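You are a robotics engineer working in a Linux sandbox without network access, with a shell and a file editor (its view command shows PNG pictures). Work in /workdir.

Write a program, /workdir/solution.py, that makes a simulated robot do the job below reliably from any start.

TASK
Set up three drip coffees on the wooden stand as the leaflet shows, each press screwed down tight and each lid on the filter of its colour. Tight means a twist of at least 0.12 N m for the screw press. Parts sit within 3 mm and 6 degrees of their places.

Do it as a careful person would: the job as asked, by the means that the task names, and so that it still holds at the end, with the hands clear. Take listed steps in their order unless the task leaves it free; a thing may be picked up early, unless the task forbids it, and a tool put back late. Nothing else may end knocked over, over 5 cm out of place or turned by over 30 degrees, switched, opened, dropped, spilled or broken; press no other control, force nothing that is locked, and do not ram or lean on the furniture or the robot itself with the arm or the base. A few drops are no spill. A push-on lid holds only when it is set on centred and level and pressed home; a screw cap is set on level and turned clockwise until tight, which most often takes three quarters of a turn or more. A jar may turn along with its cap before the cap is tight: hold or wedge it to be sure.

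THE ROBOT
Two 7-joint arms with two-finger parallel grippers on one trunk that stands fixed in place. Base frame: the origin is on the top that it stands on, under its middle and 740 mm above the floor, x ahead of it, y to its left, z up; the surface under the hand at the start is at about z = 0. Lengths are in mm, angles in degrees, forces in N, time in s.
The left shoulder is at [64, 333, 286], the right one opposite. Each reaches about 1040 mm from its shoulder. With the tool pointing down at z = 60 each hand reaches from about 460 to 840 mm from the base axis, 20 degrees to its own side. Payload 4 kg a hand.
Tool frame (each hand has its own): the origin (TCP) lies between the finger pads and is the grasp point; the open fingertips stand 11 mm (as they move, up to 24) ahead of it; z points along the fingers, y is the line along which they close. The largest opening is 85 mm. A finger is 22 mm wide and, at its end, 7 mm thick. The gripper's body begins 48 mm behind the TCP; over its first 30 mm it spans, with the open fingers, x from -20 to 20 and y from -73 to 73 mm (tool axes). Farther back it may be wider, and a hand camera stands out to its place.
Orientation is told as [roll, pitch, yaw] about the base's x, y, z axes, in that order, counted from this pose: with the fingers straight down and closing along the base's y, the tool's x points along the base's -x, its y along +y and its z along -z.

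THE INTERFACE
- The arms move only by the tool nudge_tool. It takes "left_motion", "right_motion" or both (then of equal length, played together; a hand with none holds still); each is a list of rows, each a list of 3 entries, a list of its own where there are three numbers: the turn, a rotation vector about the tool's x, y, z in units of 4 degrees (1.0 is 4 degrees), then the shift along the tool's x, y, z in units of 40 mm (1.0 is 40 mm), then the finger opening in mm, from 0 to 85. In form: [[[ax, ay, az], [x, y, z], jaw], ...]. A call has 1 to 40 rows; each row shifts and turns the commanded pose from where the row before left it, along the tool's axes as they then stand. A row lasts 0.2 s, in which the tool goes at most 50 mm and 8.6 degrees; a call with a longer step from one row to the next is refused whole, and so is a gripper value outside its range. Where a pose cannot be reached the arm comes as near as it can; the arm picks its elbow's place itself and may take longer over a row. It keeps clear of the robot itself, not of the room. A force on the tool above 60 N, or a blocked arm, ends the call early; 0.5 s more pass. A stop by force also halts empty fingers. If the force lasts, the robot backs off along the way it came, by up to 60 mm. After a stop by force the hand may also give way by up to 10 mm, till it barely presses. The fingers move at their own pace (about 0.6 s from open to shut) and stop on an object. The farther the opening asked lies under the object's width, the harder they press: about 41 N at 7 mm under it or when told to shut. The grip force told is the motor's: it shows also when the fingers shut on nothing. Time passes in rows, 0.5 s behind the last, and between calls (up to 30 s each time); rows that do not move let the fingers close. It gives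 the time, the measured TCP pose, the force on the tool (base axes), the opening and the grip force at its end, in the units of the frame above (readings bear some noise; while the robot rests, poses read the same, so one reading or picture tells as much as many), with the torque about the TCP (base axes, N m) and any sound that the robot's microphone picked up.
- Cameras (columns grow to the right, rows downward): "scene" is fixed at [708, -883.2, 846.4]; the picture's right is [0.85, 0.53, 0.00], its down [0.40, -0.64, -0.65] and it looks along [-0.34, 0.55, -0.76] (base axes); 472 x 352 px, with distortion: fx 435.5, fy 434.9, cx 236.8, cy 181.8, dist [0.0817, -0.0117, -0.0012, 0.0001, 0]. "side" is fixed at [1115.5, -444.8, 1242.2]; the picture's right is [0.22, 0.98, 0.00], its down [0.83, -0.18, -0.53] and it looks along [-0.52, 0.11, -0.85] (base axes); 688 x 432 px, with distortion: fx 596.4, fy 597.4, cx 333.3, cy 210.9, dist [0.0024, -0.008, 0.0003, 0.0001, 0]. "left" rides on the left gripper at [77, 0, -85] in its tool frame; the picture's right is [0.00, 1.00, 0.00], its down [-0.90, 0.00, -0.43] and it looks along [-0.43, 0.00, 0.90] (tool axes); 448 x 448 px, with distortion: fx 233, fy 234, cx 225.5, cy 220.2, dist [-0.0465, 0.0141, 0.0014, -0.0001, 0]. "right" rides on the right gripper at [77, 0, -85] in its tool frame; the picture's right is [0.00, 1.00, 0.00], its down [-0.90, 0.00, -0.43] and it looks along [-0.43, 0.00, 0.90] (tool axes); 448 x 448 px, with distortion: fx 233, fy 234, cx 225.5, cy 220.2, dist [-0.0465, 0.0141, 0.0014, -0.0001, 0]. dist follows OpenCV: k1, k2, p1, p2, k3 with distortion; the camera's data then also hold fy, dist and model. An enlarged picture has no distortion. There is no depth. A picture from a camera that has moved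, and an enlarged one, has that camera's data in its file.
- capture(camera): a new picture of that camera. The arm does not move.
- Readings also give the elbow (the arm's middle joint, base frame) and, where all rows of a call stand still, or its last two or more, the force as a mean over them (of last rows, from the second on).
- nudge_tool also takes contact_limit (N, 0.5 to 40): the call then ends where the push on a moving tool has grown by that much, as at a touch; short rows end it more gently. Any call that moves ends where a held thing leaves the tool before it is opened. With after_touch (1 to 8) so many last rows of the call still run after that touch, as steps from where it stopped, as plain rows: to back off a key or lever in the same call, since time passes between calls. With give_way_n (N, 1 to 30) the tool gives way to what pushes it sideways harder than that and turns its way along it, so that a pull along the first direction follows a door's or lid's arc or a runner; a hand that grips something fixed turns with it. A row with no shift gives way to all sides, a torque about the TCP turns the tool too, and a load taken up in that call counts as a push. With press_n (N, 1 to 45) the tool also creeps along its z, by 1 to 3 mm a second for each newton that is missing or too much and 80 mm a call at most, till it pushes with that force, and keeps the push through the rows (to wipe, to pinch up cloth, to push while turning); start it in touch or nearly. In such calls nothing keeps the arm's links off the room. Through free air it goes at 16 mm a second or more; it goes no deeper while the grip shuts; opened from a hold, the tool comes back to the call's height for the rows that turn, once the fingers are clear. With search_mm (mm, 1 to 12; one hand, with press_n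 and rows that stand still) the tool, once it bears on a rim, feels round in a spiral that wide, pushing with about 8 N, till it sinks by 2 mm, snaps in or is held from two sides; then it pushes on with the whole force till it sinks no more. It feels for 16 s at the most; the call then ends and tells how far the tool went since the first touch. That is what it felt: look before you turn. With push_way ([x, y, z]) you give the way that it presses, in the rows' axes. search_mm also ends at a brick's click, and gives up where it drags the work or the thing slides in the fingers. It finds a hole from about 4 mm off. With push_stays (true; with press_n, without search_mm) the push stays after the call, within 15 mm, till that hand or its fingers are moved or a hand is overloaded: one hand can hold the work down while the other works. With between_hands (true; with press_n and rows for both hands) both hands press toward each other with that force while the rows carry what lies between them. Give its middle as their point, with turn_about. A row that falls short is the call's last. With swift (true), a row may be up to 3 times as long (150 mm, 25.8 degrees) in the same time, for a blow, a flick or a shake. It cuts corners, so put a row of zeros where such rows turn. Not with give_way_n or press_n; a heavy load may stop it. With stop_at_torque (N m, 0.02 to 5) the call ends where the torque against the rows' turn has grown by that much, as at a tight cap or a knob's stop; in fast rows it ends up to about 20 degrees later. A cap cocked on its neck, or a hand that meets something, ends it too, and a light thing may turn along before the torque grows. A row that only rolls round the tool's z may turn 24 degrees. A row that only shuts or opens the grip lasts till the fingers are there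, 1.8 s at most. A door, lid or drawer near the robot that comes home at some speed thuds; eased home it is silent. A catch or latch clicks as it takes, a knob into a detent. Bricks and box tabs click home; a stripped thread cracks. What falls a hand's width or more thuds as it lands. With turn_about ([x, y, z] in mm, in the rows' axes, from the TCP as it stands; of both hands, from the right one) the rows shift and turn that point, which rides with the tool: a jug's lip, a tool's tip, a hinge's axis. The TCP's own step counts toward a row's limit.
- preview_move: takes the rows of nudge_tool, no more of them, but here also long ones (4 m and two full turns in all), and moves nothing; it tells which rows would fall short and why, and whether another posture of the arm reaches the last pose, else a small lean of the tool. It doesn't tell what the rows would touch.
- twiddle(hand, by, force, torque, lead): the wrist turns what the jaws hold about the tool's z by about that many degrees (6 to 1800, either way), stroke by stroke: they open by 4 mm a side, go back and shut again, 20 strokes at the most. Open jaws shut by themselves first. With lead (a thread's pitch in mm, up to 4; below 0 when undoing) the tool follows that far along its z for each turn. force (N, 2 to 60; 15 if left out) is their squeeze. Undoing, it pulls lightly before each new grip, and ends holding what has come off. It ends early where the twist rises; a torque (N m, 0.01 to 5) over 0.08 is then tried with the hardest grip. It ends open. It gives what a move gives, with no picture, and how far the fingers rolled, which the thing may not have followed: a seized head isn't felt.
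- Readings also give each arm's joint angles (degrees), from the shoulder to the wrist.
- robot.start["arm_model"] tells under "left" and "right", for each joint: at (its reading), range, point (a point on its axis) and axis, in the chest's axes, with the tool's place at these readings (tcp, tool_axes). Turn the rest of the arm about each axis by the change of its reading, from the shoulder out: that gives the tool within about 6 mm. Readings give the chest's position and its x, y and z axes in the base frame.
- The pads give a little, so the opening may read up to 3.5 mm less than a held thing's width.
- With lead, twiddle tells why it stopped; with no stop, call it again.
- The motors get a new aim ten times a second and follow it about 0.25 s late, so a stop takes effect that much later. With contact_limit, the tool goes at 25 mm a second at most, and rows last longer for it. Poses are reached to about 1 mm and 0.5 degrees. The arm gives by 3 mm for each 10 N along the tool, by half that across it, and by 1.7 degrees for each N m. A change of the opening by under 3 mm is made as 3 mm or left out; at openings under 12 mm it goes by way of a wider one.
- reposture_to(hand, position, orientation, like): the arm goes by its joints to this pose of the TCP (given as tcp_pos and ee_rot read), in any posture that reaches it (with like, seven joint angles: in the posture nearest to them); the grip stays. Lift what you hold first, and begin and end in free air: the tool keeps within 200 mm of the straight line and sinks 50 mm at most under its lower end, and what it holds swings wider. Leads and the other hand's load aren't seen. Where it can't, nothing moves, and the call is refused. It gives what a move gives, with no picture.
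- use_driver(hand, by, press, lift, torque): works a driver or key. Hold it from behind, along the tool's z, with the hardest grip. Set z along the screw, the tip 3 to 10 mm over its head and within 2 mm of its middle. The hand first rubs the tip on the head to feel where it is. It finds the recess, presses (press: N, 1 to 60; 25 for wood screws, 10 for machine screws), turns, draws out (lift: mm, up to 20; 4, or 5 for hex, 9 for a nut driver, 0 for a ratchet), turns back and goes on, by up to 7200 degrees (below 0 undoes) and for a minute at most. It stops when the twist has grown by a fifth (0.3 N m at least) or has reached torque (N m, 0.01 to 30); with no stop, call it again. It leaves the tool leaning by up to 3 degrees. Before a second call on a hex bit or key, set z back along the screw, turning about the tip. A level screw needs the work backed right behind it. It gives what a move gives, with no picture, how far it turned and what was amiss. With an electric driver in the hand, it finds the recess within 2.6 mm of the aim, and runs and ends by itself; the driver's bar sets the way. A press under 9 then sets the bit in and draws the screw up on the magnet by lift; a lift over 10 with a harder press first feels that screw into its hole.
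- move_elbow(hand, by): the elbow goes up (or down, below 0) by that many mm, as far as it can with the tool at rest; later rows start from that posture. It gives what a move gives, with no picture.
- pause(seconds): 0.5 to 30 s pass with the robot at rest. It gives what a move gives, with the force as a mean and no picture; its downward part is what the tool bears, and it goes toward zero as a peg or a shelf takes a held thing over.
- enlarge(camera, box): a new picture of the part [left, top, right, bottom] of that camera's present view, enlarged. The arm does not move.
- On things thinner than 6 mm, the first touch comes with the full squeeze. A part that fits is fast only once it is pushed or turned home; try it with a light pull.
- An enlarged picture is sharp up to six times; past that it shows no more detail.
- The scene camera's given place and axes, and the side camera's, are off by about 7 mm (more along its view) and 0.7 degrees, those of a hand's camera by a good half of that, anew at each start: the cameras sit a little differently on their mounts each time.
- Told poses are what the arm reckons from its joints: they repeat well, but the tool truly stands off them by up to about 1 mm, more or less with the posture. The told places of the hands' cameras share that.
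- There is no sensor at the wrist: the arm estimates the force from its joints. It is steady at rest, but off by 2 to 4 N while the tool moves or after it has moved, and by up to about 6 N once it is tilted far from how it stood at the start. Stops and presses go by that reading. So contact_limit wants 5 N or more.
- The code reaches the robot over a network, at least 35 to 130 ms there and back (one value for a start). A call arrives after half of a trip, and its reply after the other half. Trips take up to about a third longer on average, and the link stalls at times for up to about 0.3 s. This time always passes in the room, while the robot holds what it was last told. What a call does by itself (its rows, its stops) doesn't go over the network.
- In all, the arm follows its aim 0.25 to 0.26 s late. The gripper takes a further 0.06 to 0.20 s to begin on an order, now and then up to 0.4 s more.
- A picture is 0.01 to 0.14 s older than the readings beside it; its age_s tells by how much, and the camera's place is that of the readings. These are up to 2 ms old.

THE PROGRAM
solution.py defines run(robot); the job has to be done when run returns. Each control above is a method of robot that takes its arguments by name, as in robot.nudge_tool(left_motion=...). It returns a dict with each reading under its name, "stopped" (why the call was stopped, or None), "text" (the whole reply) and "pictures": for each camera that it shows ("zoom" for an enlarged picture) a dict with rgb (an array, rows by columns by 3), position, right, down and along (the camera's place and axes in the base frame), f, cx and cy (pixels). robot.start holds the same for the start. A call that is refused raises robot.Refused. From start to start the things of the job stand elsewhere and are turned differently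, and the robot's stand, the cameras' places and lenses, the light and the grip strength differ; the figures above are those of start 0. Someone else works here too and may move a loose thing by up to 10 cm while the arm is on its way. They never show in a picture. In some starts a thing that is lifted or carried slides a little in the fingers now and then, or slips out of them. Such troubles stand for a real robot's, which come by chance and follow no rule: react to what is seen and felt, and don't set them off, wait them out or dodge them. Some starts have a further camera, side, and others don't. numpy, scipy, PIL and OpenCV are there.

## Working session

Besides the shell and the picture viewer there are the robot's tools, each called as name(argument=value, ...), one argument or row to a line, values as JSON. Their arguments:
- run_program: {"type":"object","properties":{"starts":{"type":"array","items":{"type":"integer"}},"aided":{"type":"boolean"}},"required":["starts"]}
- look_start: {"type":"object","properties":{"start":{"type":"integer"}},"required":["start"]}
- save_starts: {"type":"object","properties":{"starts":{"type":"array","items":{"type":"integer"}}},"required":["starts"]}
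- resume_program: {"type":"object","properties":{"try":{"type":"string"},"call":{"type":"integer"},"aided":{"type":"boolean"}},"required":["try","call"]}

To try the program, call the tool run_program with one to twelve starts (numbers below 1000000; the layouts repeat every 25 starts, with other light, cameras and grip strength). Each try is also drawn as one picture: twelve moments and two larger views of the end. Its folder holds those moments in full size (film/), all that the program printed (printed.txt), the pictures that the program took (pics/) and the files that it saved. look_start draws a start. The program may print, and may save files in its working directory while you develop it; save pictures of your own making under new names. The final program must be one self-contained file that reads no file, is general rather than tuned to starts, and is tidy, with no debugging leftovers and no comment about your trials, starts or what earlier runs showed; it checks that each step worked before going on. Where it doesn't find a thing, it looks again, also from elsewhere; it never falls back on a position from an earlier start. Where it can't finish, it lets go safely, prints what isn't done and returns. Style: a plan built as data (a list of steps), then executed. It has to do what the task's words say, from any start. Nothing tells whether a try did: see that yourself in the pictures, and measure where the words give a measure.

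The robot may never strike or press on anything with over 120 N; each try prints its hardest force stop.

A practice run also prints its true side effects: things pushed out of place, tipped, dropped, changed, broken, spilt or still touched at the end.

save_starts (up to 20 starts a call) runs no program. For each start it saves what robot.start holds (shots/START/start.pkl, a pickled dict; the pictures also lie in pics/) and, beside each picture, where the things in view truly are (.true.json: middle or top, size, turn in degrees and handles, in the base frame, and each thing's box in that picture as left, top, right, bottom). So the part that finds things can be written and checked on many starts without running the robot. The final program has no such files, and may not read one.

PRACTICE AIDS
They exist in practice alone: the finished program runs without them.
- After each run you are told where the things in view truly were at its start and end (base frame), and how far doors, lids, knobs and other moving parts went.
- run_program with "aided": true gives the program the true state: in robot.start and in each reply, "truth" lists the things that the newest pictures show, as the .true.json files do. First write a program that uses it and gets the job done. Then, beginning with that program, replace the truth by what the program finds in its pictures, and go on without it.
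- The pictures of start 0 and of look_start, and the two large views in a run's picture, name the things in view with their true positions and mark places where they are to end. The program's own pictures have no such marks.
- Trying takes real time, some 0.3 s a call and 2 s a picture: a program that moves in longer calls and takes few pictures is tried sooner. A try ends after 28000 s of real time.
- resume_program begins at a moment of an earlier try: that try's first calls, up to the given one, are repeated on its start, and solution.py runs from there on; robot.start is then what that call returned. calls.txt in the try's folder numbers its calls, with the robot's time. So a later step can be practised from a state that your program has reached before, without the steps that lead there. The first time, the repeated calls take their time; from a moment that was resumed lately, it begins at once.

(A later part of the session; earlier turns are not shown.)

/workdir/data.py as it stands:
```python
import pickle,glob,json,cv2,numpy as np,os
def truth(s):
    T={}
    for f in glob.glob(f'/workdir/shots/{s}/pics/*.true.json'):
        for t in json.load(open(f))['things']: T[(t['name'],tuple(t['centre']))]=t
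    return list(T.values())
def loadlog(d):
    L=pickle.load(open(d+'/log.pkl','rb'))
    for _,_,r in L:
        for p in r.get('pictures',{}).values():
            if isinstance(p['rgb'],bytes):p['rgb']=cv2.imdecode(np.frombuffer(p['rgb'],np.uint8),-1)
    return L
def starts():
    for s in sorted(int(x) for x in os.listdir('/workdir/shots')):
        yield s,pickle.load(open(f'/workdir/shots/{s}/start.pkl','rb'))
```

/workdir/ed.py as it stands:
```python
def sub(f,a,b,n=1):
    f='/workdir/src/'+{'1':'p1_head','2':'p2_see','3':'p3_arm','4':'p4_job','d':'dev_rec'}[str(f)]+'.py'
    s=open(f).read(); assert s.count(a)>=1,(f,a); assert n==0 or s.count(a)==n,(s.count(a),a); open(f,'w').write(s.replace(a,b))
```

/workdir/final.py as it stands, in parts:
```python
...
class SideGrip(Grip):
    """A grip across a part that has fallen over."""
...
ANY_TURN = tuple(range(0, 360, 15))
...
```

```bash
cd /workdir && cat mk.sh lg.sh; cat exp_lay.py; cat src/dev_rec.py; for r in 029_start77 029_start81 029_start85; do echo == $r; grep -n "###" runs/$r/lines.txt | cut -c1-160; done
```

```text
#!/bin/sh
cd /workdir
cat src/p1_head.py src/p2_see.py src/p3_arm.py src/p4_job.py > final.py
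if [ "$1" = final ]; then cp final.py solution.py; else cat final.py src/dev_rec.py > solution.py; fi
python3 -c "import ast;ast.parse(open('solution.py').read())"; python3 -m pyflakes final.py 2>/dev/null
#!/bin/sh
# lg.sh run from to [width]: log lines between call numbers
awk -v a=$2 -v b=$3 '$1+0>0{n=$1+0} n>=a && n<=b' runs/$1/lines.txt | grep -v "capture\|enlarge" | sed "s/{'stopped.*/STOP/; s/ q \[.*\]//; s/{'contact_limit': 7}/feel/; s/, /,/g" | cut -c1-${4:-140}

# ---- experiment: lay parts down, forget them, find them, stand them up
import random
def lay(job, kind, tilt):
    if any(a.load for a in job.arms.values()): job.put_back()
    things=[t for t in job.room.things if t.kind==kind and not t.fallen]
    side=kind in('glass','filter'); grip=SIDE_GRIPS[kind][0] if side else GRIPS[kind][0]
    best=[]; random.shuffle(things)
    for thing in things:
      for arm in job.arms.values():
        for p in ((-45,45,-55,55) if side else (-29,29)):
            hold=grip.hold(p)
            turns=[(job.ease(arm,Load(thing,grip,hold,turn).grasp,Load(thing,grip,hold,turn),[thing],45),turn) for turn in GRIPS[kind][0].turns]
            turns=[t for t in turns if t[0]>NO_WAY]
            if not turns: continue
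            e,turn=max(turns); load=Load(thing,grip,hold,turn)
            for yaw in range(0,360,30):
                z=LIES[kind][0].middle+(3 if side else 35)
                goal=frame((*thing.pose[:2,3],z),yaw,-np.sign(p)*tilt)@frame((0,0,-KINDS[kind].height/2))@hold
                g=job.ease(arm,goal,load,[thing],45)
                if g>NO_WAY: best.append((e+g+random.uniform(0,25),arm,load,goal))
      if best: break
    if not best: return
    _,arm,load,goal=max(best,key=lambda b:b[0]); thing=load.thing
    arm.jaw=OPEN
    job.visit(arm,[arm.over(thing.pose[:3,3]+170*UP,t) for t in (0,45,-45)])
    thing.pose=level(same_way(job.measure(arm,thing,12)[1],thing.pose),0)
    arm.jaw=grip.opening
    job.visit(arm,[shifted(load.grasp,r*UP) for r in(65,95,125)]); job.lift(arm,load)
    job.travel(arm,*[shifted(b[3],40*UP) for b in sorted(best,key=lambda b:-b[0]) if b[2] is load]); arm.feel(shifted(arm.aim,-40*UP),5)
    arm.set_jaw(OPEN); arm.load=None
    arm.move(shifted(arm.aim,100*UP))
    job.search(arm.pose[:3,3])
def invert(job):
    for thing in [t for t in job.room.things if t.fallen and t.kind=='filter' and tilt_of(t.pose)<120]:
        best=[]
        for arm in job.arms.values():
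            for e,load in job.side_grasps(arm,thing):
                if load.grip.height!=31 or abs(tilt_of(load.hold@FINGERS_DOWN)-105)>1: continue
                for yaw in range(0,360,30):
                    goal=frame(thing.body[0][:3,3],yaw)@lying('filter',158,48)@load.hold
                    g=job.ease(arm,goal,load,[thing],45)
                    if g>NO_WAY: best.append((e+g,arm,load,goal))
        if not best: return
        _,arm,load,goal=max(best,key=lambda b:b[0]); arm.jaw=OPEN
        job.visit(arm,[shifted(load.grasp,r*UP) for r in(65,95,125)]); job.lift(arm,load)
        job.travel(arm,*[shifted(b[3],40*UP) for b in sorted(best,key=lambda b:-b[0]) if b[2] is load]); arm.feel(shifted(arm.aim,-40*UP),5)
        arm.set_jaw(OPEN); arm.load=None
        arm.move(arm.aim@frame((0,0,-70))); arm.move(shifted(arm.aim,60*UP))
        job.search(goal[:3,3])
def again(job):
    for t in [t for t in job.room.things if t.fallen]:
        was=round(tilt_of(t.pose)); job.stand_up(t)
        arm=job.camera_over(t.pose[:3,3]+170*UP); t.pose=level(job.measure(arm,t,12)[1],0)
        print('  stood up',t,was)
    if job.missing(): print('missing',job.missing()); job.missing=lambda:[]
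L=[('filter',101),('press',88),('lid',103),('filter',101),('press',88),('glass',86)]
PLAN=PLAN[:3]+[st for i,a in enumerate(L) for st in [('lay '+a[0],i,lay,a)]+[('invert',i,invert,())]*(a[1]==101)+[('again',i+10,again,())]]
TRIES=4

_said=set()
def print(*a):
    t=' '.join(map(str,a))[:70]
    if t not in _said or 'stood' in t: _said.add(t); _bi.print(t)


# ---- dev recorder
import pickle as _pk, builtins as _bi, time as _tm
class _Rec:
    def __init__(s,robot):
        s._r=robot;s.start=robot.start;s.Refused=robot.Refused;s.log=[('start',{},robot.start)];s.f=open('lines.txt','w');s.n=0;s.truth=None
    def note(s,*a): _bi.print(*a,file=s.f,flush=True)
    def __getattr__(s,name):
        def f(**kw):
            r=getattr(s._r,name)(**kw);s.n+=1
            s.log.append((name,kw,{k:v for k,v in r.items() if k!='truth' or name in('capture','enlarge')}))
            if name in('capture','enlarge'): s.truth=r.get('truth')
            h='left' if 'left_motion' in kw or kw.get('hand')=='left' else 'right'
            opt={k:v for k,v in kw.items() if 'motion' not in k}
            if h+'_tcp_pos' in r and name not in('capture','enlarge','preview_move'):
                ex={k:v for k,v in r.items() if not k.startswith(('left','right','chest','stopped ')) and k not in('t','text','pictures','truth','arm_model') and v is not None}
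                s.note(s.n,name[:5],h[0],len(kw.get(h+'_motion',[])),opt or '','t',r['t'],r[h+'_tcp_pos'],r[h+'_ee_rot'],'F',r[h+'_ft_force'],'Tz',r[h+'_wrist_torque'][2],'w',r[h+'_width'],r[h+'_finger_force'],'q',[round(v) for v in r[h+'_joint angles']][2::2],str(ex)[:170] if ex else '')
            elif name!='preview_move' or 'fall short' in r['text']: s.note(s.n,name,opt,r['text'][:200].replace('\n',' ') if name=='preview_move' else '')
            return r
        return f
    def save(s):
        for _,_,r in s.log:
            r['pictures']={k:dict(p,rgb=cv2.imencode('.png',p['rgb'])[1].tobytes()) for k,p in r.get('pictures',{}).items()}
        _pk.dump(s.log,open('log.pkl','wb'))
_run=run
def _pose(p): return f"[{p[0,3]:.1f},{p[1,3]:.1f},{p[2,3]:.1f}] yaw {yaw_of(p):.0f} tilt {tilt_of(p):.1f}"
def _instrument(rec):
    G=globals()
    def tru(p,kind):
        T=[t for t in rec.truth or [] if t['name'].endswith(kind) and norm(np.array(t['centre'][:2])-p[:2,3])<30]
        return ''.join(f" TRUE {t['centre'][:2]} z{t['foot_top_z'][0]} yaw {t['yaw']} tilt {t['tilt']}" for t in T)
    def wrapf(owner,name,show,before=None):
        f=owner[name] if isinstance(owner,dict) else getattr(owner,name)
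        def g(*a,**k):
            if before: rec.note('##',name,before(a))
            r=f(*a,**k)
            if show: rec.note('  #',name,show(a,r))
            return r
        owner.__setitem__(name,g) if isinstance(owner,dict) else setattr(owner,name,g)
    wrapf(G,'locate',lambda a,r:f"{a[1]} {_pose(r[0])} agree {r[1]:.2f}"+tru(r[0],a[1]))
    wrapf(G,'locate_holes',lambda a,r:_pose(r[0])+f" n {r[1]}"+tru(r[0],'press'))
    wrapf(G,'identify',lambda a,r:f"spot {a[1]} {a[1].pose[:2,3]} -> {r}")
    wrapf(G,'ear_turn',lambda a,r:f"{wrap(yaw_of(a[1])+(np.nan if r is None else r),180):.1f}"+tru(a[1],'filter'))
    wrapf(G,'solve_mounting',lambda a,r:f"{r[0][:3,3].round(2)} {turn_between(np.eye(4),r[0]).round(2)} misfit {r[1]:.3f}")
    wrapf(Job,'choose',lambda a,r:f"{r[0].name} {r[1].thing} {_pose(r[1].thing.pose)} w {r[1].grip.width} polar {r[0].polar(r[1].grasp).round()}")
    wrapf(G,'find_fallen',lambda a,r:f"{a[1]} at {a[3][:2,3]} "+('None' if r is None else _pose(r@frame((0,0,KINDS[a[1]].height/2)))+tru(r@frame((0,0,KINDS[a[1]].height/2)),a[1])))
    wrapf(Job,'choose_side_grasp',lambda a,r:f"{r[0].name} {r[1].thing} polar {r[0].polar(r[1].grasp).round()} -> {r[0].polar(r[2][0]).round()} {_pose(r[2][0]@inv(r[1].hold))} of {len(r[2])}")
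    wrapf(Job,'stand_up',None,lambda a:f"{a[1]} {_pose(a[1].pose)}")
    wrapf(Job,'measure_seat',lambda a,r:_pose(r))
    wrapf(Job,'measure_load',lambda a,r:'hold '+str(a[1].load.hold[:3,3].round(1)))
    wrapf(Job,'shows_label',lambda a,r:f"{_pose(a[2])} {r}")
    wrapf(Driver,'tighten',None,lambda a:np.mean(a[0].idle+[0]).round(3))
    wrapf(G,'fit_stand',lambda a,r:None if r is None else _pose(r)+tru(r,'stand'))
    wrapf(Driver,'align',None,lambda a:a[1])
    at=G['attempt']
    def attempt(robot,action,*a):
        rec.note('###',action.__name__,a[1:] if a and isinstance(a[0],Job) else '','cpu',round(_tm.process_time()))
        r=at(robot,action,*a)
        if r: rec.note('### TROUBLE',r.args[0])
        return r
    G['attempt']=attempt
def run(robot):
    rec=_Rec(robot);_instrument(rec)
    try: _run(rec)
    finally: rec.save()
== 029_start77
1:### survey () cpu 1
84:### calibrate ('left',) cpu 16
107:### calibrate ('right',) cpu 18
132:### lay ('filter', 101) cpu 21
158:### invert () cpu 25
185:### again () cpu 30
192:### TROUBLE the fingers did not get the red filter
193:### recover  cpu 31
210:### again () cpu 35
217:### TROUBLE the fingers did not get the red filter
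218:### recover  cpu 37
236:### again () cpu 41
243:### TROUBLE the fingers did not get the red filter
244:### recover  cpu 42
258:### again () cpu 47
265:### TROUBLE the fingers did not get the red filter
266:### recover  cpu 48
291:### put_back  cpu 53
292:### lay ('press', 88) cpu 53
310:### again () cpu 57
317:### TROUBLE the fingers did not get the red filter
318:### recover  cpu 58
340:### again () cpu 64
363:### TROUBLE the fingers did not get the red filter
364:### recover  cpu 85
386:### again () cpu 90
393:### TROUBLE the fingers did not get the red filter
394:### recover  cpu 92
415:### again () cpu 96
422:### TROUBLE the fingers did not get the red filter
423:### recover  cpu 98
444:### put_back  cpu 102
445:### lay ('lid', 103) cpu 102
479:### again () cpu 107
486:### TROUBLE the fingers did not get the red filter
487:### recover  cpu 108
508:### again () cpu 112
533:### TROUBLE the fingers did not get the red filter
534:### recover  cpu 124
556:### again () cpu 128
563:### TROUBLE the fingers did not get the red filter
564:### recover  cpu 129
585:### again () cpu 134
592:### TROUBLE the fingers did not get the red filter
593:### recover  cpu 136
618:### put_back  cpu 140
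619:### lay ('filter', 101) cpu 140
643:### invert () cpu 145
661:### again () cpu 150
668:### TROUBLE the fingers did not get the red filter
669:### recover  cpu 152
690:### again () cpu 156
697:### TROUBLE the fingers did not get the gold filter
698:### recover  cpu 158
708:### again () cpu 162
715:### TROUBLE the fingers did not get the red filter
716:### recover  cpu 163
737:### again () cpu 167
744:### TROUBLE the fingers did not get the gold filter
745:### recover  cpu 168
755:### put_back  cpu 171
756:### lay ('press', 88) cpu 171
774:### again () cpu 174
781:### TROUBLE the fingers did not get the red filter
782:### recover  cpu 175
803:### again () cpu 178
811:### TROUBLE the fingers did not get the gold filter
812:### recover  cpu 180
827:### again () cpu 184
850:### TROUBLE the fingers did not get the red filter
851:### recover  cpu 202
873:### again () cpu 206
880:### TROUBLE the fingers did not get the gold filter
881:### recover  cpu 208
891:### put_back  cpu 213
892:### lay ('glass', 86) cpu 213
894:### TROUBLE the left arm finds no clear way
895:### recover  cpu 213
896:### lay ('glass', 86) cpu 213
916:### again () cpu 218
923:### TROUBLE the fingers did not get the red filter
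924:### recover  cpu 219
944:### again () cpu 224
952:### TROUBLE the fingers did not get the gold filter
953:### recover  cpu 226
968:### again () cpu 232
989:### TROUBLE the fingers did not get the red filter
990:### recover  cpu 251
1014:### again () cpu 257
1021:### TROUBLE the fingers did not get the gold filter
1022:### recover  cpu 259
1033:### put_back  cpu 264
1034:### clear_hands  cpu 264
== 029_start81
1:### survey () cpu 1
89:### calibrate ('left',) cpu 18
112:### calibrate ('right',) cpu 20
135:### lay ('filter', 101) cpu 22
161:### invert () cpu 27
187:### again () cpu 31
204:### lay ('press', 88) cpu 38
227:### again () cpu 42
245:### lay ('lid', 103) cpu 55
275:### again () cpu 59
291:### lay ('filter', 101) cpu 65
314:### invert () cpu 71
333:### again () cpu 75
341:### TROUBLE the fingers did not get the gold filter
342:### recover  cpu 76
353:### again () cpu 79
360:### TROUBLE the fingers did not get the gold filter
361:### recover  cpu 80
371:### again () cpu 84
379:### TROUBLE the fingers did not get the gold filter
380:### recover  cpu 85
391:### again () cpu 88
398:### TROUBLE the fingers did not get the gold filter
399:### recover  cpu 89
409:### put_back  cpu 94
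410:### lay ('press', 88) cpu 94
438:### again () cpu 99
445:### TROUBLE the fingers did not get the gold filter
446:### recover  cpu 99
456:### again () cpu 104
479:### TROUBLE the fingers did not get the gold filter
480:### recover  cpu 112
491:### again () cpu 117
499:### TROUBLE the fingers did not get the gold filter
500:### recover  cpu 119
511:### again () cpu 122
519:### TROUBLE the fingers did not get the gold filter
520:### recover  cpu 123
531:### put_back  cpu 126
532:### lay ('glass', 86) cpu 126
561:### again () cpu 130
568:### TROUBLE the fingers did not get the gold filter
569:### recover  cpu 131
580:### again () cpu 135
603:### TROUBLE the fingers did not get the gold filter
604:### recover  cpu 149
614:### again () cpu 153
622:### TROUBLE the fingers did not get the gold filter
623:### recover  cpu 154
634:### again () cpu 159
641:### TROUBLE the fingers did not get the gold filter
642:### recover  cpu 160
652:### put_back  cpu 164
653:### clear_hands  cpu 164
== 029_start85
1:### survey () cpu 1
80:### calibrate ('left',) cpu 18
103:### calibrate ('right',) cpu 20
121:### lay ('filter', 101) cpu 23
144:### invert () cpu 27
166:### again () cpu 31
174:### TROUBLE the fingers did not get the gold filter
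175:### recover  cpu 32
186:### again () cpu 36
194:### TROUBLE the fingers did not get the gold filter
195:### recover  cpu 37
206:### again () cpu 41
214:### TROUBLE the fingers did not get the gold filter
215:### recover  cpu 43
226:### again () cpu 48
234:### TROUBLE the fingers did not get the gold filter
235:### recover  cpu 48
247:### put_back  cpu 53
248:### lay ('press', 88) cpu 53
266:### again () cpu 56
275:### TROUBLE the fingers did not get the gold filter
276:### recover  cpu 57
287:### again () cpu 62
310:### TROUBLE the fingers did not get the gold filter
311:### recover  cpu 86
322:### again () cpu 91
330:### TROUBLE the fingers did not get the gold filter
331:### recover  cpu 91
342:### again () cpu 96
350:### TROUBLE the fingers did not get the gold filter
351:### recover  cpu 97
362:### put_back  cpu 100
363:### lay ('lid', 103) cpu 100
385:### again () cpu 104
393:### TROUBLE the fingers did not get the gold filter
394:### recover  cpu 104
406:### again () cpu 109
418:### TROUBLE the red lid had to be laid down elsewhere first
419:### recover  cpu 110
429:### again () cpu 113
436:### TROUBLE the fingers did not get the gold filter
437:### recover  cpu 115
449:### again () cpu 119
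471:### TROUBLE the fingers did not get the gold filter
472:### recover  cpu 128
484:### put_back  cpu 133
485:### lay ('filter', 101) cpu 133
515:### invert () cpu 138
516:### again () cpu 138
525:### TROUBLE the fingers did not get the gold filter
526:### recover  cpu 139
537:### again () cpu 142
562:### TROUBLE the fingers did not get the gold filter
563:### recover  cpu 145
575:### again () cpu 148
582:### TROUBLE the fingers did not get the gold filter
583:### recover  cpu 149
596:### again () cpu 154
604:### TROUBLE the fingers did not get the gold filter
605:### recover  cpu 155
617:### put_back  cpu 159
618:### lay ('press', 88) cpu 159
641:### again () cpu 164
649:### TROUBLE the fingers did not get the gold filter
650:### recover  cpu 166
662:### again () cpu 170
686:### TROUBLE the fingers did not get the gold filter
687:### recover  cpu 193
699:### again () cpu 198
706:### TROUBLE the fingers did not get the gold filter
707:### recover  cpu 200
720:### again () cpu 205
728:### TROUBLE the fingers did not get the gold filter
729:### recover  cpu 207
740:### put_back  cpu 212
741:### lay ('glass', 86) cpu 212
743:### TROUBLE the left arm finds no clear way
744:### recover  cpu 212
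745:### lay ('glass', 86) cpu 212
746:### TROUBLE the left arm finds no clear way
747:### recover  cpu 213
748:### lay ('glass', 86) cpu 213
767:### again () cpu 218
775:### TROUBLE the fingers did not get the gold filter
776:### recover  cpu 220
787:### again () cpu 225
810:### TROUBLE the fingers did not get the gold filter
811:### recover  cpu 246
823:### again () cpu 251
830:### TROUBLE the fingers did not get the gold filter
831:### recover  cpu 252
841:### again () cpu 257
849:### TROUBLE the fingers did not get the gold filter
850:### recover  cpu 259
862:### put_back  cpu 264
863:### clear_hands  cpu 264
```

```bash
cd /workdir && ./lg.sh 029_start77 0 9999 220 | awk '/invert/{f=1} f' | sed -n 8,50p | cut -c1-200; for r in 029_start81 029_start85; do grep -B4 "did not get" runs/$r/lines.txt | grep -o " w [0-9.]* [0-9.]*" | tr '\n' ' ' | cut -c1-600; echo; done
```

```text
104 nudge r 9 feel t 172.2 [118.8,95.8,52.8] [0.2,-52.8,179.7] F [-1.6,-2.7,0.3] Tz -0.22 w 59.5 39.8 
105 nudge r 1  t 173.4 [118.7,96.0,53.3] [-0.1,-53.0,180.0] F [-1.0,-2.2,0.9] Tz -0.34 w 85.2 0.5 
106 nudge r 3  t 174.6 [175.5,95.6,95.3] [-0.1,-53.0,179.9] F [-0.3,-3.0,0.2] Tz -0.53 w 85.2 0.1 
107 nudge r 3  t 175.7 [174.9,95.7,155.2] [-0.1,-53.0,179.9] F [-1.3,-2.9,1.3] Tz -0.47 w 85.2 0.0 
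109 nudge r 23  t 181.0 [189.1,59.2,279.8] [0.1,0.0,-27.7] F [0.7,-1.5,0.3] Tz -0.14 w 85.2 0.0 
  # locate filter [146.2,90.7,-8.4] yaw -0 tilt 0.1 agree 0.34 TRUE [146.0,91.0] z0.0 yaw -75.0 tilt 180
  # identify spot red filter [144.  88.] -> None
  # locate press [33.4,-27.7,2.3] yaw 0 tilt 3.5 agree 0.47
  # locate glass [38.3,-20.3,1.7] yaw -0 tilt 0.7 agree 0.32
  # identify spot press [ 32. -28.] -> None
  # locate press [60.0,-308.3,0.2] yaw 0 tilt 0.2 agree 0.24
  # locate glass [62.0,-286.0,0.0] yaw 0 tilt 0.0 agree 0.00
  # identify spot glass [  62. -286.] -> None
115 nudge r 13  t 186.1 [130.6,13.1,169.6] [0.0,0.0,-101.4] F [1.6,-1.8,-0.1] Tz 0.12 w 85.2 0.1 
  # find_fallen filter at [146.  90.] [145.6,91.3,30.7] yaw -116 tilt 179.9 TRUE [146.0,91.0] z0.0 yaw -75.0 tilt 180
### again () cpu 30
## stand_up red filter [145.5,91.3,60.7] yaw -116 tilt 179.9
  # choose_side_grasp right red filter polar [ 79. 429.  77. -15.   0.   0.] -> [-17. 578.  67. 107.  50.   0.] [612.0,-251.3,56.3] yaw -90 tilt 130.0 of 11
118 nudge r 4  t 191.0 [146.1,91.9,142.3] [0.0,0.0,-116.4] F [1.5,-2.0,-0.2] Tz 0.07 w 66.3 0.0 
119 nudge r 14 feel t 194.3 [145.7,90.9,77.6] [0.1,-0.1,-115.8] F [-1.1,-0.9,-0.2] Tz 0.08 w 66.3 0.2 
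120 nudge r 1  t 195.7 [145.9,92.6,81.8] [0.1,0.2,-115.8] F [0.1,-2.6,7.4] Tz -0.1 w 44.3 1.2 
121 nudge r 1  t 197.3 [146.0,92.8,81.7] [0.0,0.0,-115.8] F [0.3,-1.4,-0.4] Tz -0.18 w 66.3 0.0 
### TROUBLE the fingers did not get the red filter
### recover  cpu 31
122 nudge r 3  t 198.4 [145.7,91.4,137.8] [0.0,0.0,-115.8] F [0.3,-0.5,-0.1] Tz -0.16 w 66.3 0.1 
124 nudge r 15  t 202.1 [212.6,49.8,280.7] [0.2,-0.2,-31.7] F [0.8,-0.3,-1.5] Tz -0.1 w 85.2 0.0 
  # locate filter [147.4,103.2,-10.2] yaw -0 tilt 11.3 agree 0.29
  # identify spot red filter [144.  90.] -> None
  # locate press [23.1,-52.8,-11.7] yaw 0 tilt 1.0 agree 0.35
  # locate glass [29.9,-44.5,-9.9] yaw -0 tilt 0.6 agree 0.15
  # identify spot glass [ 30. -40.] -> None
  # locate lid [152.6,-260.0,-7.3] yaw 0 tilt 0.1 agree 0.39
  # identify spot teal lid [ 150. -254.] -> None
130 nudge r 13  t 207.5 [130.4,13.6,169.8] [-0.1,-0.3,-101.6] F [0.9,-0.8,-1.0] Tz -0.1 w 85.2 0.0 
  # find_fallen filter at [146.  90.] [145.4,91.6,31.0] yaw 86 tilt 179.8
### again () cpu 35
## stand_up red filter [145.3,91.7,61.0] yaw 86 tilt 179.8
  # choose_side_grasp right red filter polar [ 79. 431.  77.   7.  -0.   0.] -> [-17. 578.  67. -73. -50.   0.] [612.0,-251.3,56.3] yaw -90 tilt 130.0 of 10
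133 nudge r 4  t 212.0 [145.4,91.9,142.6] [0.3,-0.3,-94.1] F [0.9,-0.5,-0.6] Tz -0.06 w 66.3 0.1 
134 nudge r 14 feel t 215.4 [145.4,91.7,77.8] [0.3,-0.2,-94.1] F [0.4,-1.5,-0.5] Tz 0.02 w 66.3 0.1 
135 nudge r 1  t 216.6 [144.7,93.1,81.8] [0.3,0.0,-94.0] F [-0.7,-0.9,6.2] Tz 0.05 w 44.3 0.2 
136 nudge r 1  t 217.9 [144.7,93.0,82.0] [0.2,0.0,-94.0] F [0.0,-1.0,-1.0] Tz -0.02 w 66.3 0.1 
### TROUBLE the fingers did not get the red filter
 w 66.4 0.1  w 66.4 0.1  w 45.2 1.6  w 66.4 0.0  w 66.4 0.1  w 66.4 0.1  w 44.8 2.0  w 66.4 0.1  w 66.4 0.1  w 66.4 0.1  w 44.8 1.2  w 66.4 0.2  w 66.4 0.1  w 66.4 0.0  w 44.4 0.7  w 66.4 0.1  w 66.0 0.0  w 66.0 0.0  w 45.2 0.1  w 66.0 0.1  w 66.4 0.1  w 66.4 0.1  w 44.4 0.5  w 66.4 0.0  w 66.4 0.1  w 66.4 0.1  w 39.6 0.2  w 65.6 0.0  w 65.6 0.0  w 65.6 0.0  w 43.6 0.2  w 66.0 0.1  w 66.4 0.0  w 66.4 0.1  w 44.8 2.4  w 66.4 0.3  w 66.4 0.0  w 66.4 0.3  w 44.8 0.9  w 66.4 0.1  w 66.0 0.0  w 66.0 0.0  w 44.8 1.8  w 66.0 0.0  w 66.4 0.0  w 66.4 0.0  w 44.4 1.1  w 66.4 0.1 

 w 66.4 0.0  w 66.4 0.1  w 44.8 1.9  w 66.4 0.0  w 66.4 0.0  w 66.4 0.0  w 45.2 2.9  w 66.4 0.1  w 66.4 0.1  w 66.4 0.1  w 44.8 1.3  w 66.4 0.1  w 66.4 0.0  w 66.4 0.0  w 44.8 1.9  w 66.4 0.1  w 66.4 0.1  w 66.4 0.0  w 45.2 2.0  w 66.4 0.0  w 66.4 0.1  w 66.4 0.1  w 44.8 1.6  w 66.4 0.1  w 66.4 0.0  w 66.4 0.1  w 44.8 1.1  w 66.4 0.1  w 66.4 0.1  w 66.4 0.1  w 45.2 1.9  w 66.4 0.1  w 66.4 0.0  w 66.4 0.1  w 44.8 1.6  w 66.4 0.1  w 66.4 0.1  w 66.4 0.1  w 45.2 1.7  w 66.4 0.1  w 66.4 0.0  w 66.4 0.2  w 44.4 0.1  w 66.4 0.1  w 66.4 0.0  w 66.4 0.1  w 44.8 1.8  w 66.4 0.0  w 66.4 0.2  w 66.4 0.2 
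```

```bash
cd /workdir && python3 - <<'E'
from ed import sub
sub(4,'SideGrip(54.5, 66.0, 2.0, 1.5, ANY_TURN[::3], (180,))','SideGrip(54.5, 63.0, 2.0, 4.0, ANY_TURN[::3], (180,))')
E
./mk.sh; sed -i "s/^L=\[.*/L=[('filter',101),('filter',101)]/; s/^TRIES=4/TRIES=3/" exp_lay.py; cat final.py exp_lay.py src/dev_rec.py > solution.py
```

```text
(no output)
```

run_program(
  starts=[77,85],
  aided=true,
)

```text
start 77: the program ran to its end; ended at 576 s after 319 calls; force stops 0; side effects: none; picture: runs/030_start77/film.png
truly, at the start (base frame, mm): coffee stand middle [360.0, -206.0, 11.0], turned -45.0 degrees; milk glass middle [439.0, -130.0, 43.0], turned -134.0 degrees; red drip filter middle [150.0, 98.0, 30.0], turned 29.0 degrees; red filter lid middle [800.0, -186.0, 17.0], turned 61.0 degrees; milk glass middle [483.0, -29.0, 43.0], turned 123.0 degrees; gold drip filter middle [359.0, 56.0, 30.0], turned -19.0 degrees; gold filter lid middle [578.0, -478.0, 17.0], turned -93.0 degrees; milk glass middle [300.0, -389.0, 43.0], turned -118.0 degrees; teal drip filter middle [151.0, -203.0, 30.0], turned 128.0 degrees; teal filter lid middle [552.0, -350.0, 17.0], turned 128.0 degrees; screw press middle [409.0, -414.0, 23.0], turned 31.0 degrees; screw press middle [647.0, -305.0, 23.0], turned -13.0 degrees; screw press middle [742.0, -426.0, 23.0], turned 116.0 degrees; leaflet middle [615.0, 86.0, 133.0], turned -45.0 degrees
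truly, at the end (base frame, mm): coffee stand middle [360.0, -206.0, 11.0], turned -45.0 degrees; milk glass middle [439.0, -130.0, 43.0], turned -134.0 degrees; red drip filter middle [88.0, 95.0, 30.0], turned 29.0 degrees; red filter lid middle [800.0, -186.0, 17.0], turned 61.0 degrees; milk glass middle [483.0, -29.0, 43.0], turned 123.0 degrees; gold drip filter middle [569.0, -162.0, 30.0], turned 40.0 degrees; gold filter lid middle [578.0, -478.0, 17.0], turned -93.0 degrees; milk glass middle [300.0, -389.0, 43.0], turned -118.0 degrees; teal drip filter middle [177.0, -139.0, 40.0], turned -53.0 degrees; teal filter lid middle [552.0, -350.0, 17.0], turned 128.0 degrees; screw press middle [409.0, -414.0, 23.0], turned 31.0 degrees; screw press middle [647.0, -305.0, 23.0], turned -13.0 degrees; screw press middle [742.0, -426.0, 23.0], turned 116.0 degrees
calibrate the right camera: the red filter is not where it was
  stood up gold filter 105
missing [('filter', 'teal')]
All three coffees are set up.

start 85: the program ran to its end; ended at 427 s after 213 calls; force stops 0; side effects: none; picture: runs/030_start85/film.png
truly, at the start (base frame, mm): coffee stand middle [362.0, -179.0, 11.0], turned -44.0 degrees; milk glass middle [408.0, -37.0, 43.0], turned -142.0 degrees; red drip filter middle [192.0, 16.0, 30.0], turned 94.0 degrees; red filter lid middle [692.0, -475.0, 17.0], turned -48.0 degrees; milk glass middle [350.0, -368.0, 43.0], turned 44.0 degrees; gold drip filter middle [309.0, 183.0, 30.0], turned -40.0 degrees; gold filter lid middle [489.0, -407.0, 17.0], turned -100.0 degrees; milk glass middle [520.0, -129.0, 43.0], turned -38.0 degrees; teal drip filter middle [90.0, -108.0, 30.0], turned 148.0 degrees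; teal filter lid middle [552.0, -538.0, 17.0], turned -22.0 degrees; screw press middle [592.0, -199.0, 23.0], turned -13.0 degrees; screw press middle [751.0, -250.0, 23.0], turned 44.0 degrees; screw press middle [645.0, -301.0, 23.0], turned 49.0 degrees; leaflet middle [661.0, 60.0, 133.0], turned -45.0 degrees
truly, at the end (base frame, mm): coffee stand middle [362.0, -179.0, 11.0], turned -44.0 degrees; milk glass middle [408.0, -37.0, 43.0], turned -142.0 degrees; red drip filter middle [192.0, 16.0, 30.0], turned 94.0 degrees; red filter lid middle [695.0, -483.0, 17.0], turned -49.0 degrees; milk glass middle [350.0, -368.0, 43.0], turned 44.0 degrees; gold drip filter middle [723.0, -363.0, 30.0], turned -113.0 degrees; gold filter lid middle [489.0, -407.0, 17.0], turned -100.0 degrees; milk glass middle [520.0, -129.0, 43.0], turned -38.0 degrees; teal drip filter middle [90.0, -108.0, 30.0], turned 148.0 degrees; teal filter lid middle [552.0, -538.0, 17.0], turned -22.0 degrees; screw press middle [592.0, -199.0, 23.0], turned -13.0 degrees; screw press middle [751.0, -250.0, 23.0], turned 44.0 degrees; screw press middle [645.0, -301.0, 23.0], turned 49.0 degrees
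again: the gold filter had to be laid down elsewhere first
again: the gold filter is not where it was
  stood up gold filter 105
All three coffees are set up.
```

```bash
cd /workdir && for r in 030_start77 030_start85; do echo == $r; grep -n "###\|## stand\|find_fallen\|choose_side" runs/$r/lines.txt | cut -c1-190; done; grep -A14 "## stand_up" runs/030_start85/lines.txt | sed "s/ q \[.*\]//" | cut -c1-150 | head -40
```

```text
== 030_start77
1:### survey () cpu 1
84:### calibrate ('left',) cpu 18
107:### calibrate ('right',) cpu 20
130:### TROUBLE the red filter is not where it was
131:### recover  cpu 22
142:### calibrate ('right',) cpu 24
160:### lay ('filter', 101) cpu 26
183:  # find_fallen filter at [368. 106.] [376.7,116.4,37.0] yaw 9 tilt 105.0 TRUE [376.0, 117.0] z-30.0 yaw -110.0 tilt 105
184:### invert () cpu 30
204:  # find_fallen filter at [364. 124.] [382.4,125.4,38.0] yaw 54 tilt 104.5 TRUE [382.0, 126.0] z-30.0 yaw -37.0 tilt 104
205:### again () cpu 34
206:## stand_up gold filter [395.2,151.5,45.5] yaw 54 tilt 104.5
207:  # choose_side_grasp left gold filter polar [-59. 438.  46. -55. -39.  -3.] -> [-33. 602.  43. -57.  35.   0.] [565.3,-168.5,14.0] yaw -90 tilt 30.0 of 45
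224:### lay ('filter', 101) cpu 48
249:  # find_fallen filter at [ 162. -138.] [166.7,-141.1,37.6] yaw 155 tilt 104.9 TRUE [167.0, -141.0] z-30.0 yaw -102.0 tilt 105
250:### invert () cpu 53
272:  # find_fallen filter at [ 170. -142.] None
287:  # find_fallen filter at [ 512. -344.] None
321:  # find_fallen filter at [ 528. -316.] None
356:  # find_fallen filter at [ 562. -302.] None
381:  # find_fallen filter at [ 556. -386.] None
416:### again () cpu 95
417:### clear_hands  cpu 95
== 030_start85
1:### survey () cpu 1
80:### calibrate ('left',) cpu 17
103:### calibrate ('right',) cpu 19
121:### lay ('filter', 101) cpu 21
143:  # find_fallen filter at [342. 218.] [343.7,214.8,37.6] yaw 134 tilt 105.2 TRUE [344.0, 215.0] z-15.0 yaw 44.0 tilt 105
144:### invert () cpu 26
168:  # find_fallen filter at [330. 182.] [330.4,183.1,30.9] yaw 24 tilt 179.8 TRUE [331.0, 183.0] z0.0 yaw -65.0 tilt 180
169:### again () cpu 31
170:## stand_up gold filter [330.3,183.0,60.9] yaw 24 tilt 179.8
171:  # choose_side_grasp right gold filter polar [ 62. 579.  75. -38.   0.  -0.] -> [ 18. 568.  65.  72. -50.   0.] [599.1,-397.7,56.3] yaw 90 tilt 130.0 of 14
182:### TROUBLE the gold filter had to be laid down elsewhere first
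183:### recover  cpu 33
192:  # find_fallen filter at [ 600. -420.] [600.0,-423.2,37.2] yaw 88 tilt 106.0 TRUE [600.0, -424.0] z-14.0 yaw 0.0 tilt 106
193:### again () cpu 37
194:## stand_up gold filter [599.9,-394.3,45.4] yaw 88 tilt 106.0
195:  # choose_side_grasp right gold filter polar [-29. 615.  46. -61. -41.  -1.] -> [ 11. 588.  43. -71.  35.   0.] [721.5,-363.3,14.0] yaw -60 tilt 30.0 of 111
209:### TROUBLE the gold filter is not where it was
210:### recover  cpu 52
217:### again () cpu 53
218:### lay ('filter', 101) cpu 53
240:  # find_fallen filter at [ 678. -400.] [676.3,-403.6,37.4] yaw -83 tilt 104.8 TRUE [676.0, -403.0] z-30.0 yaw 17.0 tilt 105
241:### invert () cpu 58
259:  # find_fallen filter at [ 622. -426.] [624.2,-431.3,37.9] yaw 78 tilt 105.1 TRUE [624.0, -431.0] z-29.0 yaw 165.0 tilt 105
260:### again () cpu 62
261:## stand_up gold filter [627.1,-402.5,45.7] yaw 78 tilt 105.1
262:  # choose_side_grasp right gold filter polar [-32. 632.  45. -62. -50.  -3.] -> [  7. 605.  44. -67.  25.   0.] [721.5,-363.3,14.0] yaw -60 tilt 30.0 of 118
277:### clear_hands  cpu 75
## stand_up gold filter [330.3,183.0,60.9] yaw 24 tilt 179.8
  # choose_side_grasp right gold filter polar [ 62. 579.  75. -38.   0.  -0.] -> [ 18. 568.  65.  72. -50.   0.] [599.1,-397.7,56.3] yaw 90 tilt 130.0
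118 nudge r 7  t 205.3 [330.7, 184.0, 140.4] [-0.3, 0.7, -156.2] F [-0.5, 0.5, -0.2] Tz 0.14 w 63.2 0.0 
119 nudge r 14 {'contact_limit': 7} t 208.6 [331.7, 183.9, 74.8] [-0.5, 0.3, -156.1] F [0.6, 0.1, 0.9] Tz 0.05 w 63.2 0.1 
120 nudge r 1  t 209.6 [331.7, 184.0, 75.0] [-0.4, 0.3, -156.1] F [0.6, 0.4, 1.4] Tz 0.05 w 56.4 41.7 
121 nudge r 4  t 211.0 [331.3, 183.9, 120.1] [-0.1, 0.2, -156.1] F [-0.8, -0.5, -0.8] Tz 0.13 w 56.4 41.7 
123 nudge r 40  t 219.8 [418.1, -228.1, 166.1] [0.0, -34.3, -110.6] F [-1.5, 0.0, -0.6] Tz 0.26 w 56.4 41.8 
124 nudge r 24  t 225.2 [599.2, -387.1, 101.3] [0.2, -50.1, -90.0] F [-1.6, 0.2, -1.4] Tz 0.26 w 56.4 42.1 
125 nudge r 15 {'contact_limit': 7} t 228.7 [599.2, -386.2, 69.0] [0.3, -50.4, -90.1] F [-2.0, 0.4, -2.4] Tz 0.24 w 56.4 41.5 {'stopped': "stopped in 
126 nudge r 1  t 229.6 [599.4, -386.2, 69.3] [0.3, -49.9, -90.1] F [-2.1, 0.2, -2.2] Tz 0.26 w 63.2 0.1 
127 nudge r 3  t 230.8 [599.2, -386.5, 114.9] [0.3, -49.9, -90.1] F [-1.9, -0.7, -0.4] Tz 0.28 w 63.2 0.1 
128 nudge r 1  t 231.8 [599.2, -386.5, 114.8] [0.3, -49.9, -90.1] F [-1.8, -0.6, -0.4] Tz 0.26 w 85.2 0.1 
### TROUBLE the gold filter had to be laid down elsewhere first
### recover  cpu 33
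129 nudge r 3  t 232.9 [599.4, -386.6, 174.8] [0.4, -49.8, -90.1] F [-1.3, -0.8, -0.7] Tz 0.07 w 85.2 0.1 
--
## stand_up gold filter [599.9,-394.3,45.4] yaw 88 tilt 106.0
  # choose_side_grasp right gold filter polar [-29. 615.  46. -61. -41.  -1.] -> [ 11. 588.  43. -71.  35.   0.] [721.5,-363.3,14.0] yaw -60 tilt 30.0
138 nudge r 13  t 262.1 [599.9, -424.7, 139.9] [-0.3, -41.0, 90.1] F [1.6, -0.8, 1.8] Tz 0.34 w 85.2 0.1 
139 nudge r 19 {'contact_limit': 7} t 266.4 [600.1, -424.6, 44.2] [-0.4, -41.0, 90.2] F [1.2, -1.5, 1.5] Tz 0.21 w 85.2 0.0 
140 nudge r 1  t 267.6 [600.3, -424.7, 44.6] [-0.4, -41.0, 90.2] F [1.2, -1.9, 1.9] Tz 0.2 w 60.8 41.9 
141 nudge r 4  t 269.0 [600.1, -424.5, 89.6] [-0.4, -41.0, 90.2] F [0.7, -1.1, 0.5] Tz 0.16 w 60.8 41.5 
143 nudge r 25  t 274.7 [725.5, -369.8, 77.7] [0.0, 34.8, 119.9] F [-0.6, 0.3, -0.4] Tz 0.05 w 60.8 42.1 
144 nudge r 15 {'contact_limit': 7} t 278.2 [725.5, -370.1, 45.2] [-0.2, 35.3, 119.7] F [-2.1, 0.3, 1.4] Tz 0.18 w 60.8 41.5 {'stopped': "stopped in r
145 nudge r 1  t 279.2 [725.5, -370.3, 45.1] [-0.2, 35.3, 119.7] F [-1.9, 0.0, 0.8] Tz 0.18 w 85.2 0.1 
146 nudge r 3  t 280.4 [725.9, -370.1, 90.0] [0.2, 35.0, 120.0] F [-2.4, -1.2, -0.4] Tz 0.16 w 85.2 0.1 
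147 nudge r 1  t 281.1 [726.0, -370.1, 89.8] [0.1, 35.0, 120.0] F [-2.5, -1.2, -0.4] Tz 0.16 w 85.2 0.0 
148 move_ r 0 {'hand': 'right', 'by': 300} t 284.4 [726.1, -370.2, 89.9] [0.0, 35.0, 119.9] F [-1.6, 0.3, -0.7] Tz 0.08 w 85.2 0.1 
150 nudge r 15  t 288.1 [642.9, -359.8, 170.5] [0.1, 0.0, 177.4] F [0.7, -0.5, 1.4] Tz 0.05 w 85.2 0.0 
151 enlarge {'camera': 'right', 'box': [143, 18, 309, 184]} 
  # locate filter [730.2,-373.5,2.4] yaw -60 tilt 0.5 agree 0.18 TRUE [739.0, -388.0] z0.0 yaw 26.0 tilt 0
--
## stand_up gold filter [627.1,-402.5,45.7] yaw 78 tilt 105.1
  # choose_side_grasp right gold filter polar [-32. 632.  45. -62. -50.  -3.] -> [  7. 605.  44. -67.  25.   0.] [721.5,-363.3,14.0] yaw -60 tilt 30.0
198 nudge r 25  t 397.9 [623.6, -434.3, 139.8] [-2.5, -50.0, 85.9] F [1.1, -1.5, 1.9] Tz 0.23 w 85.2 0.1 
199 nudge r 19 {'contact_limit': 7} t 402.2 [624.7, -434.2, 44.8] [-2.5, -50.0, 85.9] F [0.9, -1.0, 2.1] Tz 0.3 w 85.2 0.0 
200 nudge r 1  t 403.4 [624.8, -434.2, 45.3] [-2.5, -50.0, 85.9] F [1.3, -1.1, 2.7] Tz 0.29 w 64.4 40.7 
201 nudge r 4  t 404.8 [624.5, -433.6, 90.4] [-2.5, -50.0, 85.9] F [1.1, -1.9, 2.2] Tz 0.3 w 64.4 40.3 
203 nudge r 17  t 408.9 [725.8, -371.2, 79.2] [0.3, 25.0, 119.8] F [-1.3, 0.4, -0.8] Tz 0.15 w 64.4 40.2 
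204 nudge r 15 {'contact_limit': 7} t 412.5 [726.9, -371.3, 45.2] [0.1, 25.3, 119.7] F [-1.0, 0.1, -0.6] Tz 0.18 w 64.4 40.8 {'stopped': "stopped in r
```

```bash
cd /workdir && sed -n 262,275p runs/030_start77/lines.txt | cut -c1-170; cat tmp/pic.py; cat off.py | head -60
```

```text
202 capture {'camera': 'right'} 
203 enlarge {'camera': 'right', 'box': [365, 247, 439, 321]} 
  # locate lid [646.0,-167.7,-7.4] yaw -0 tilt 0.1 agree 0.40
  # identify spot gold lid [ 634. -166.] -> None
204 enlarge {'camera': 'right', 'box': [168, 54, 272, 158]} 
  # locate filter [166.4,-143.6,-5.4] yaw -0 tilt 1.4 agree 0.23 TRUE [177.0, -139.0] z-10.0 yaw -53.0 tilt 156
  # identify spot teal filter [ 170. -146.] -> None
206 nudge r 37  t 415.8 [159.2, -603.3, 369.6] [-0.1, 0.0, 110.1] F [1.3, -0.8, -0.7] Tz -0.05 w 85.2 0.1 q [44, 4, -5] 
208 nudge l 22  t 420.9 [153.2, -73.7, 168.9] [-0.2, 0.1, 103.0] F [2.5, -0.5, -0.9] Tz 0.0 w 84.9 0.1 q [6, -3, 3] 
209 enlarge {'camera': 'left', 'box': [110, 0, 340, 230]} 
  # find_fallen filter at [ 170. -142.] None
210 capture {'camera': 'left'} 
211 enlarge {'camera': 'left', 'box': [212, 311, 286, 385]} 
  # locate lid [62.5,153.3,7.5] yaw -0 tilt 1.5 agree 0.22
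import sys; sys.path.insert(0,'/workdir')
from data import *
d=sys.argv[1]; L=loadlog('runs/'+d); ims=[]
for i in sys.argv[2:]:
    n,kw,r=L[int(i)]; im=list(r['pictures'].values())[0]['rgb'][...,::-1].copy(); cv2.putText(im,i,(4,18),0,.6,(0,0,255),2); ims.append(im)
while len(ims)%3: ims.append(ims[0]*0)
cv2.imwrite('/workdir/tmp/o.png',np.vstack([np.hstack(ims[k:k+3]) for k in range(0,len(ims),3)]))
"""offline helpers: views of a logged run with truth"""
import sys,re,glob; sys.path.insert(0,'/workdir')
from final import *
from data import loadlog
def kind_of(name):
    for k in('lid','press','glass','filter'):
        if name.endswith(k): return k
def true_pose(t):
    k=kind_of(t['name']); return frame((*t['centre'][:2],t['centre'][2]-{'glass':42.6,'filter':30,'press':23,'lid':17}[k] if t['tilt'] else t['foot_top_z'][0]),t['yaw'])
class Run:
    def __init__(s,d):
        s.d=d=d if d.startswith('runs/') else 'runs/'+d; s.L=loadlog(d); st=s.L[0][2]; s.state=[]; rd=dict(st)
        for n,kw,r in s.L: rd={**rd,**{k:v for k,v in r.items() if k.startswith(('left','right'))}}; s.state.append(rd)
        s.mount={h:inv(s.tool(0,h))@camera_pose(st['pictures'][h]) for h in('left','right')}
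        s.corr={h:np.eye(4) for h in s.mount}; h=None
        for l in open(d+'/lines.txt'):
            m=re.match(r"### calibrate \('(\w+)",l)
            if m: h=m[1]
            if 'solve_mounting' in l:
                v=[float(x) for x in re.findall(r'-?\d+\.\d*',l)]; s.corr[h]=small_move(np.array(v[:6]))
    def tool(s,i,h): r=s.state[i]; return frame(r[h+'_tcp_pos'],*r[h+'_ee_rot'][::-1])@FINGERS_DOWN
    def view(s,i):
        n,kw,r=s.L[i]; h=kw['camera']; p=list(r['pictures'].values())[0]
        v=View(p,s.tool(i,h),s.mount[h]@s.corr[h],s.state[i][h+'_width']); v.hand=h; v.truth=r.get('truth') or []; v.held=s.state[i][h+'_finger_force']>10; v.i=i
        return v
    def zooms(s): return [i for i,(n,_,_) in enumerate(s.L) if n=='enlarge']
def draw(view,sets,k=2):
    im=cv2.resize(view.rgb[...,::-1],None,fx=k,fy=k,interpolation=cv2.INTER_CUBIC).copy()
    for pts,col in sets:
        for p in (view.project(pts)+.5)*k-.5: cv2.circle(im,tuple(np.round(p*8).astype(int).tolist()),8,col,-1,cv2.LINE_AA,3)
    cv2.putText(im,str(getattr(view,'i','')),(4,18),0,.6,(0,0,255),2)
    return im
def sheet(ims,cols=3,f='/workdir/tmp/o.png'):
    ims=list(ims)
    while len(ims)%cols: ims.append(ims[0]*0)
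    cv2.imwrite(f,np.vstack([np.hstack(ims[k:k+cols]) for k in range(0,len(ims),cols)]))
```

```bash
cd /workdir && python3 tmp/pic.py 030_start77 204 209 210
```

```text
(no output)
```

View /workdir/tmp/o.png

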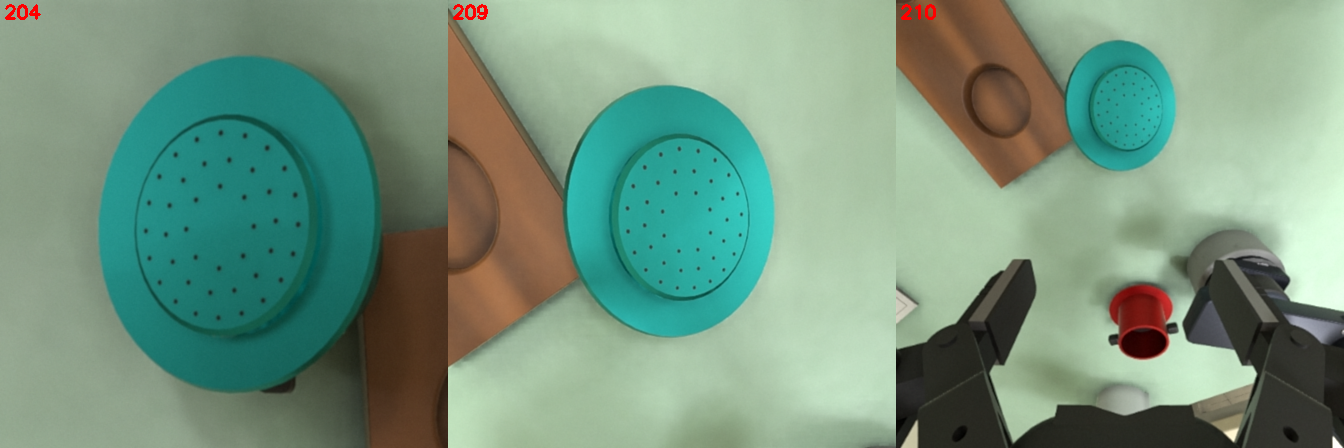

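```bash
cd /workdir && python3 - <<'E'
from ed import sub
sub(4,'SideGrip(54.5, 63.0, 2.0, 4.0,','SideGrip(56.0, 63.0, 2.0, 4.0,')
E
./mk.sh; cp -r src src_031
```

```text
(no output)
```

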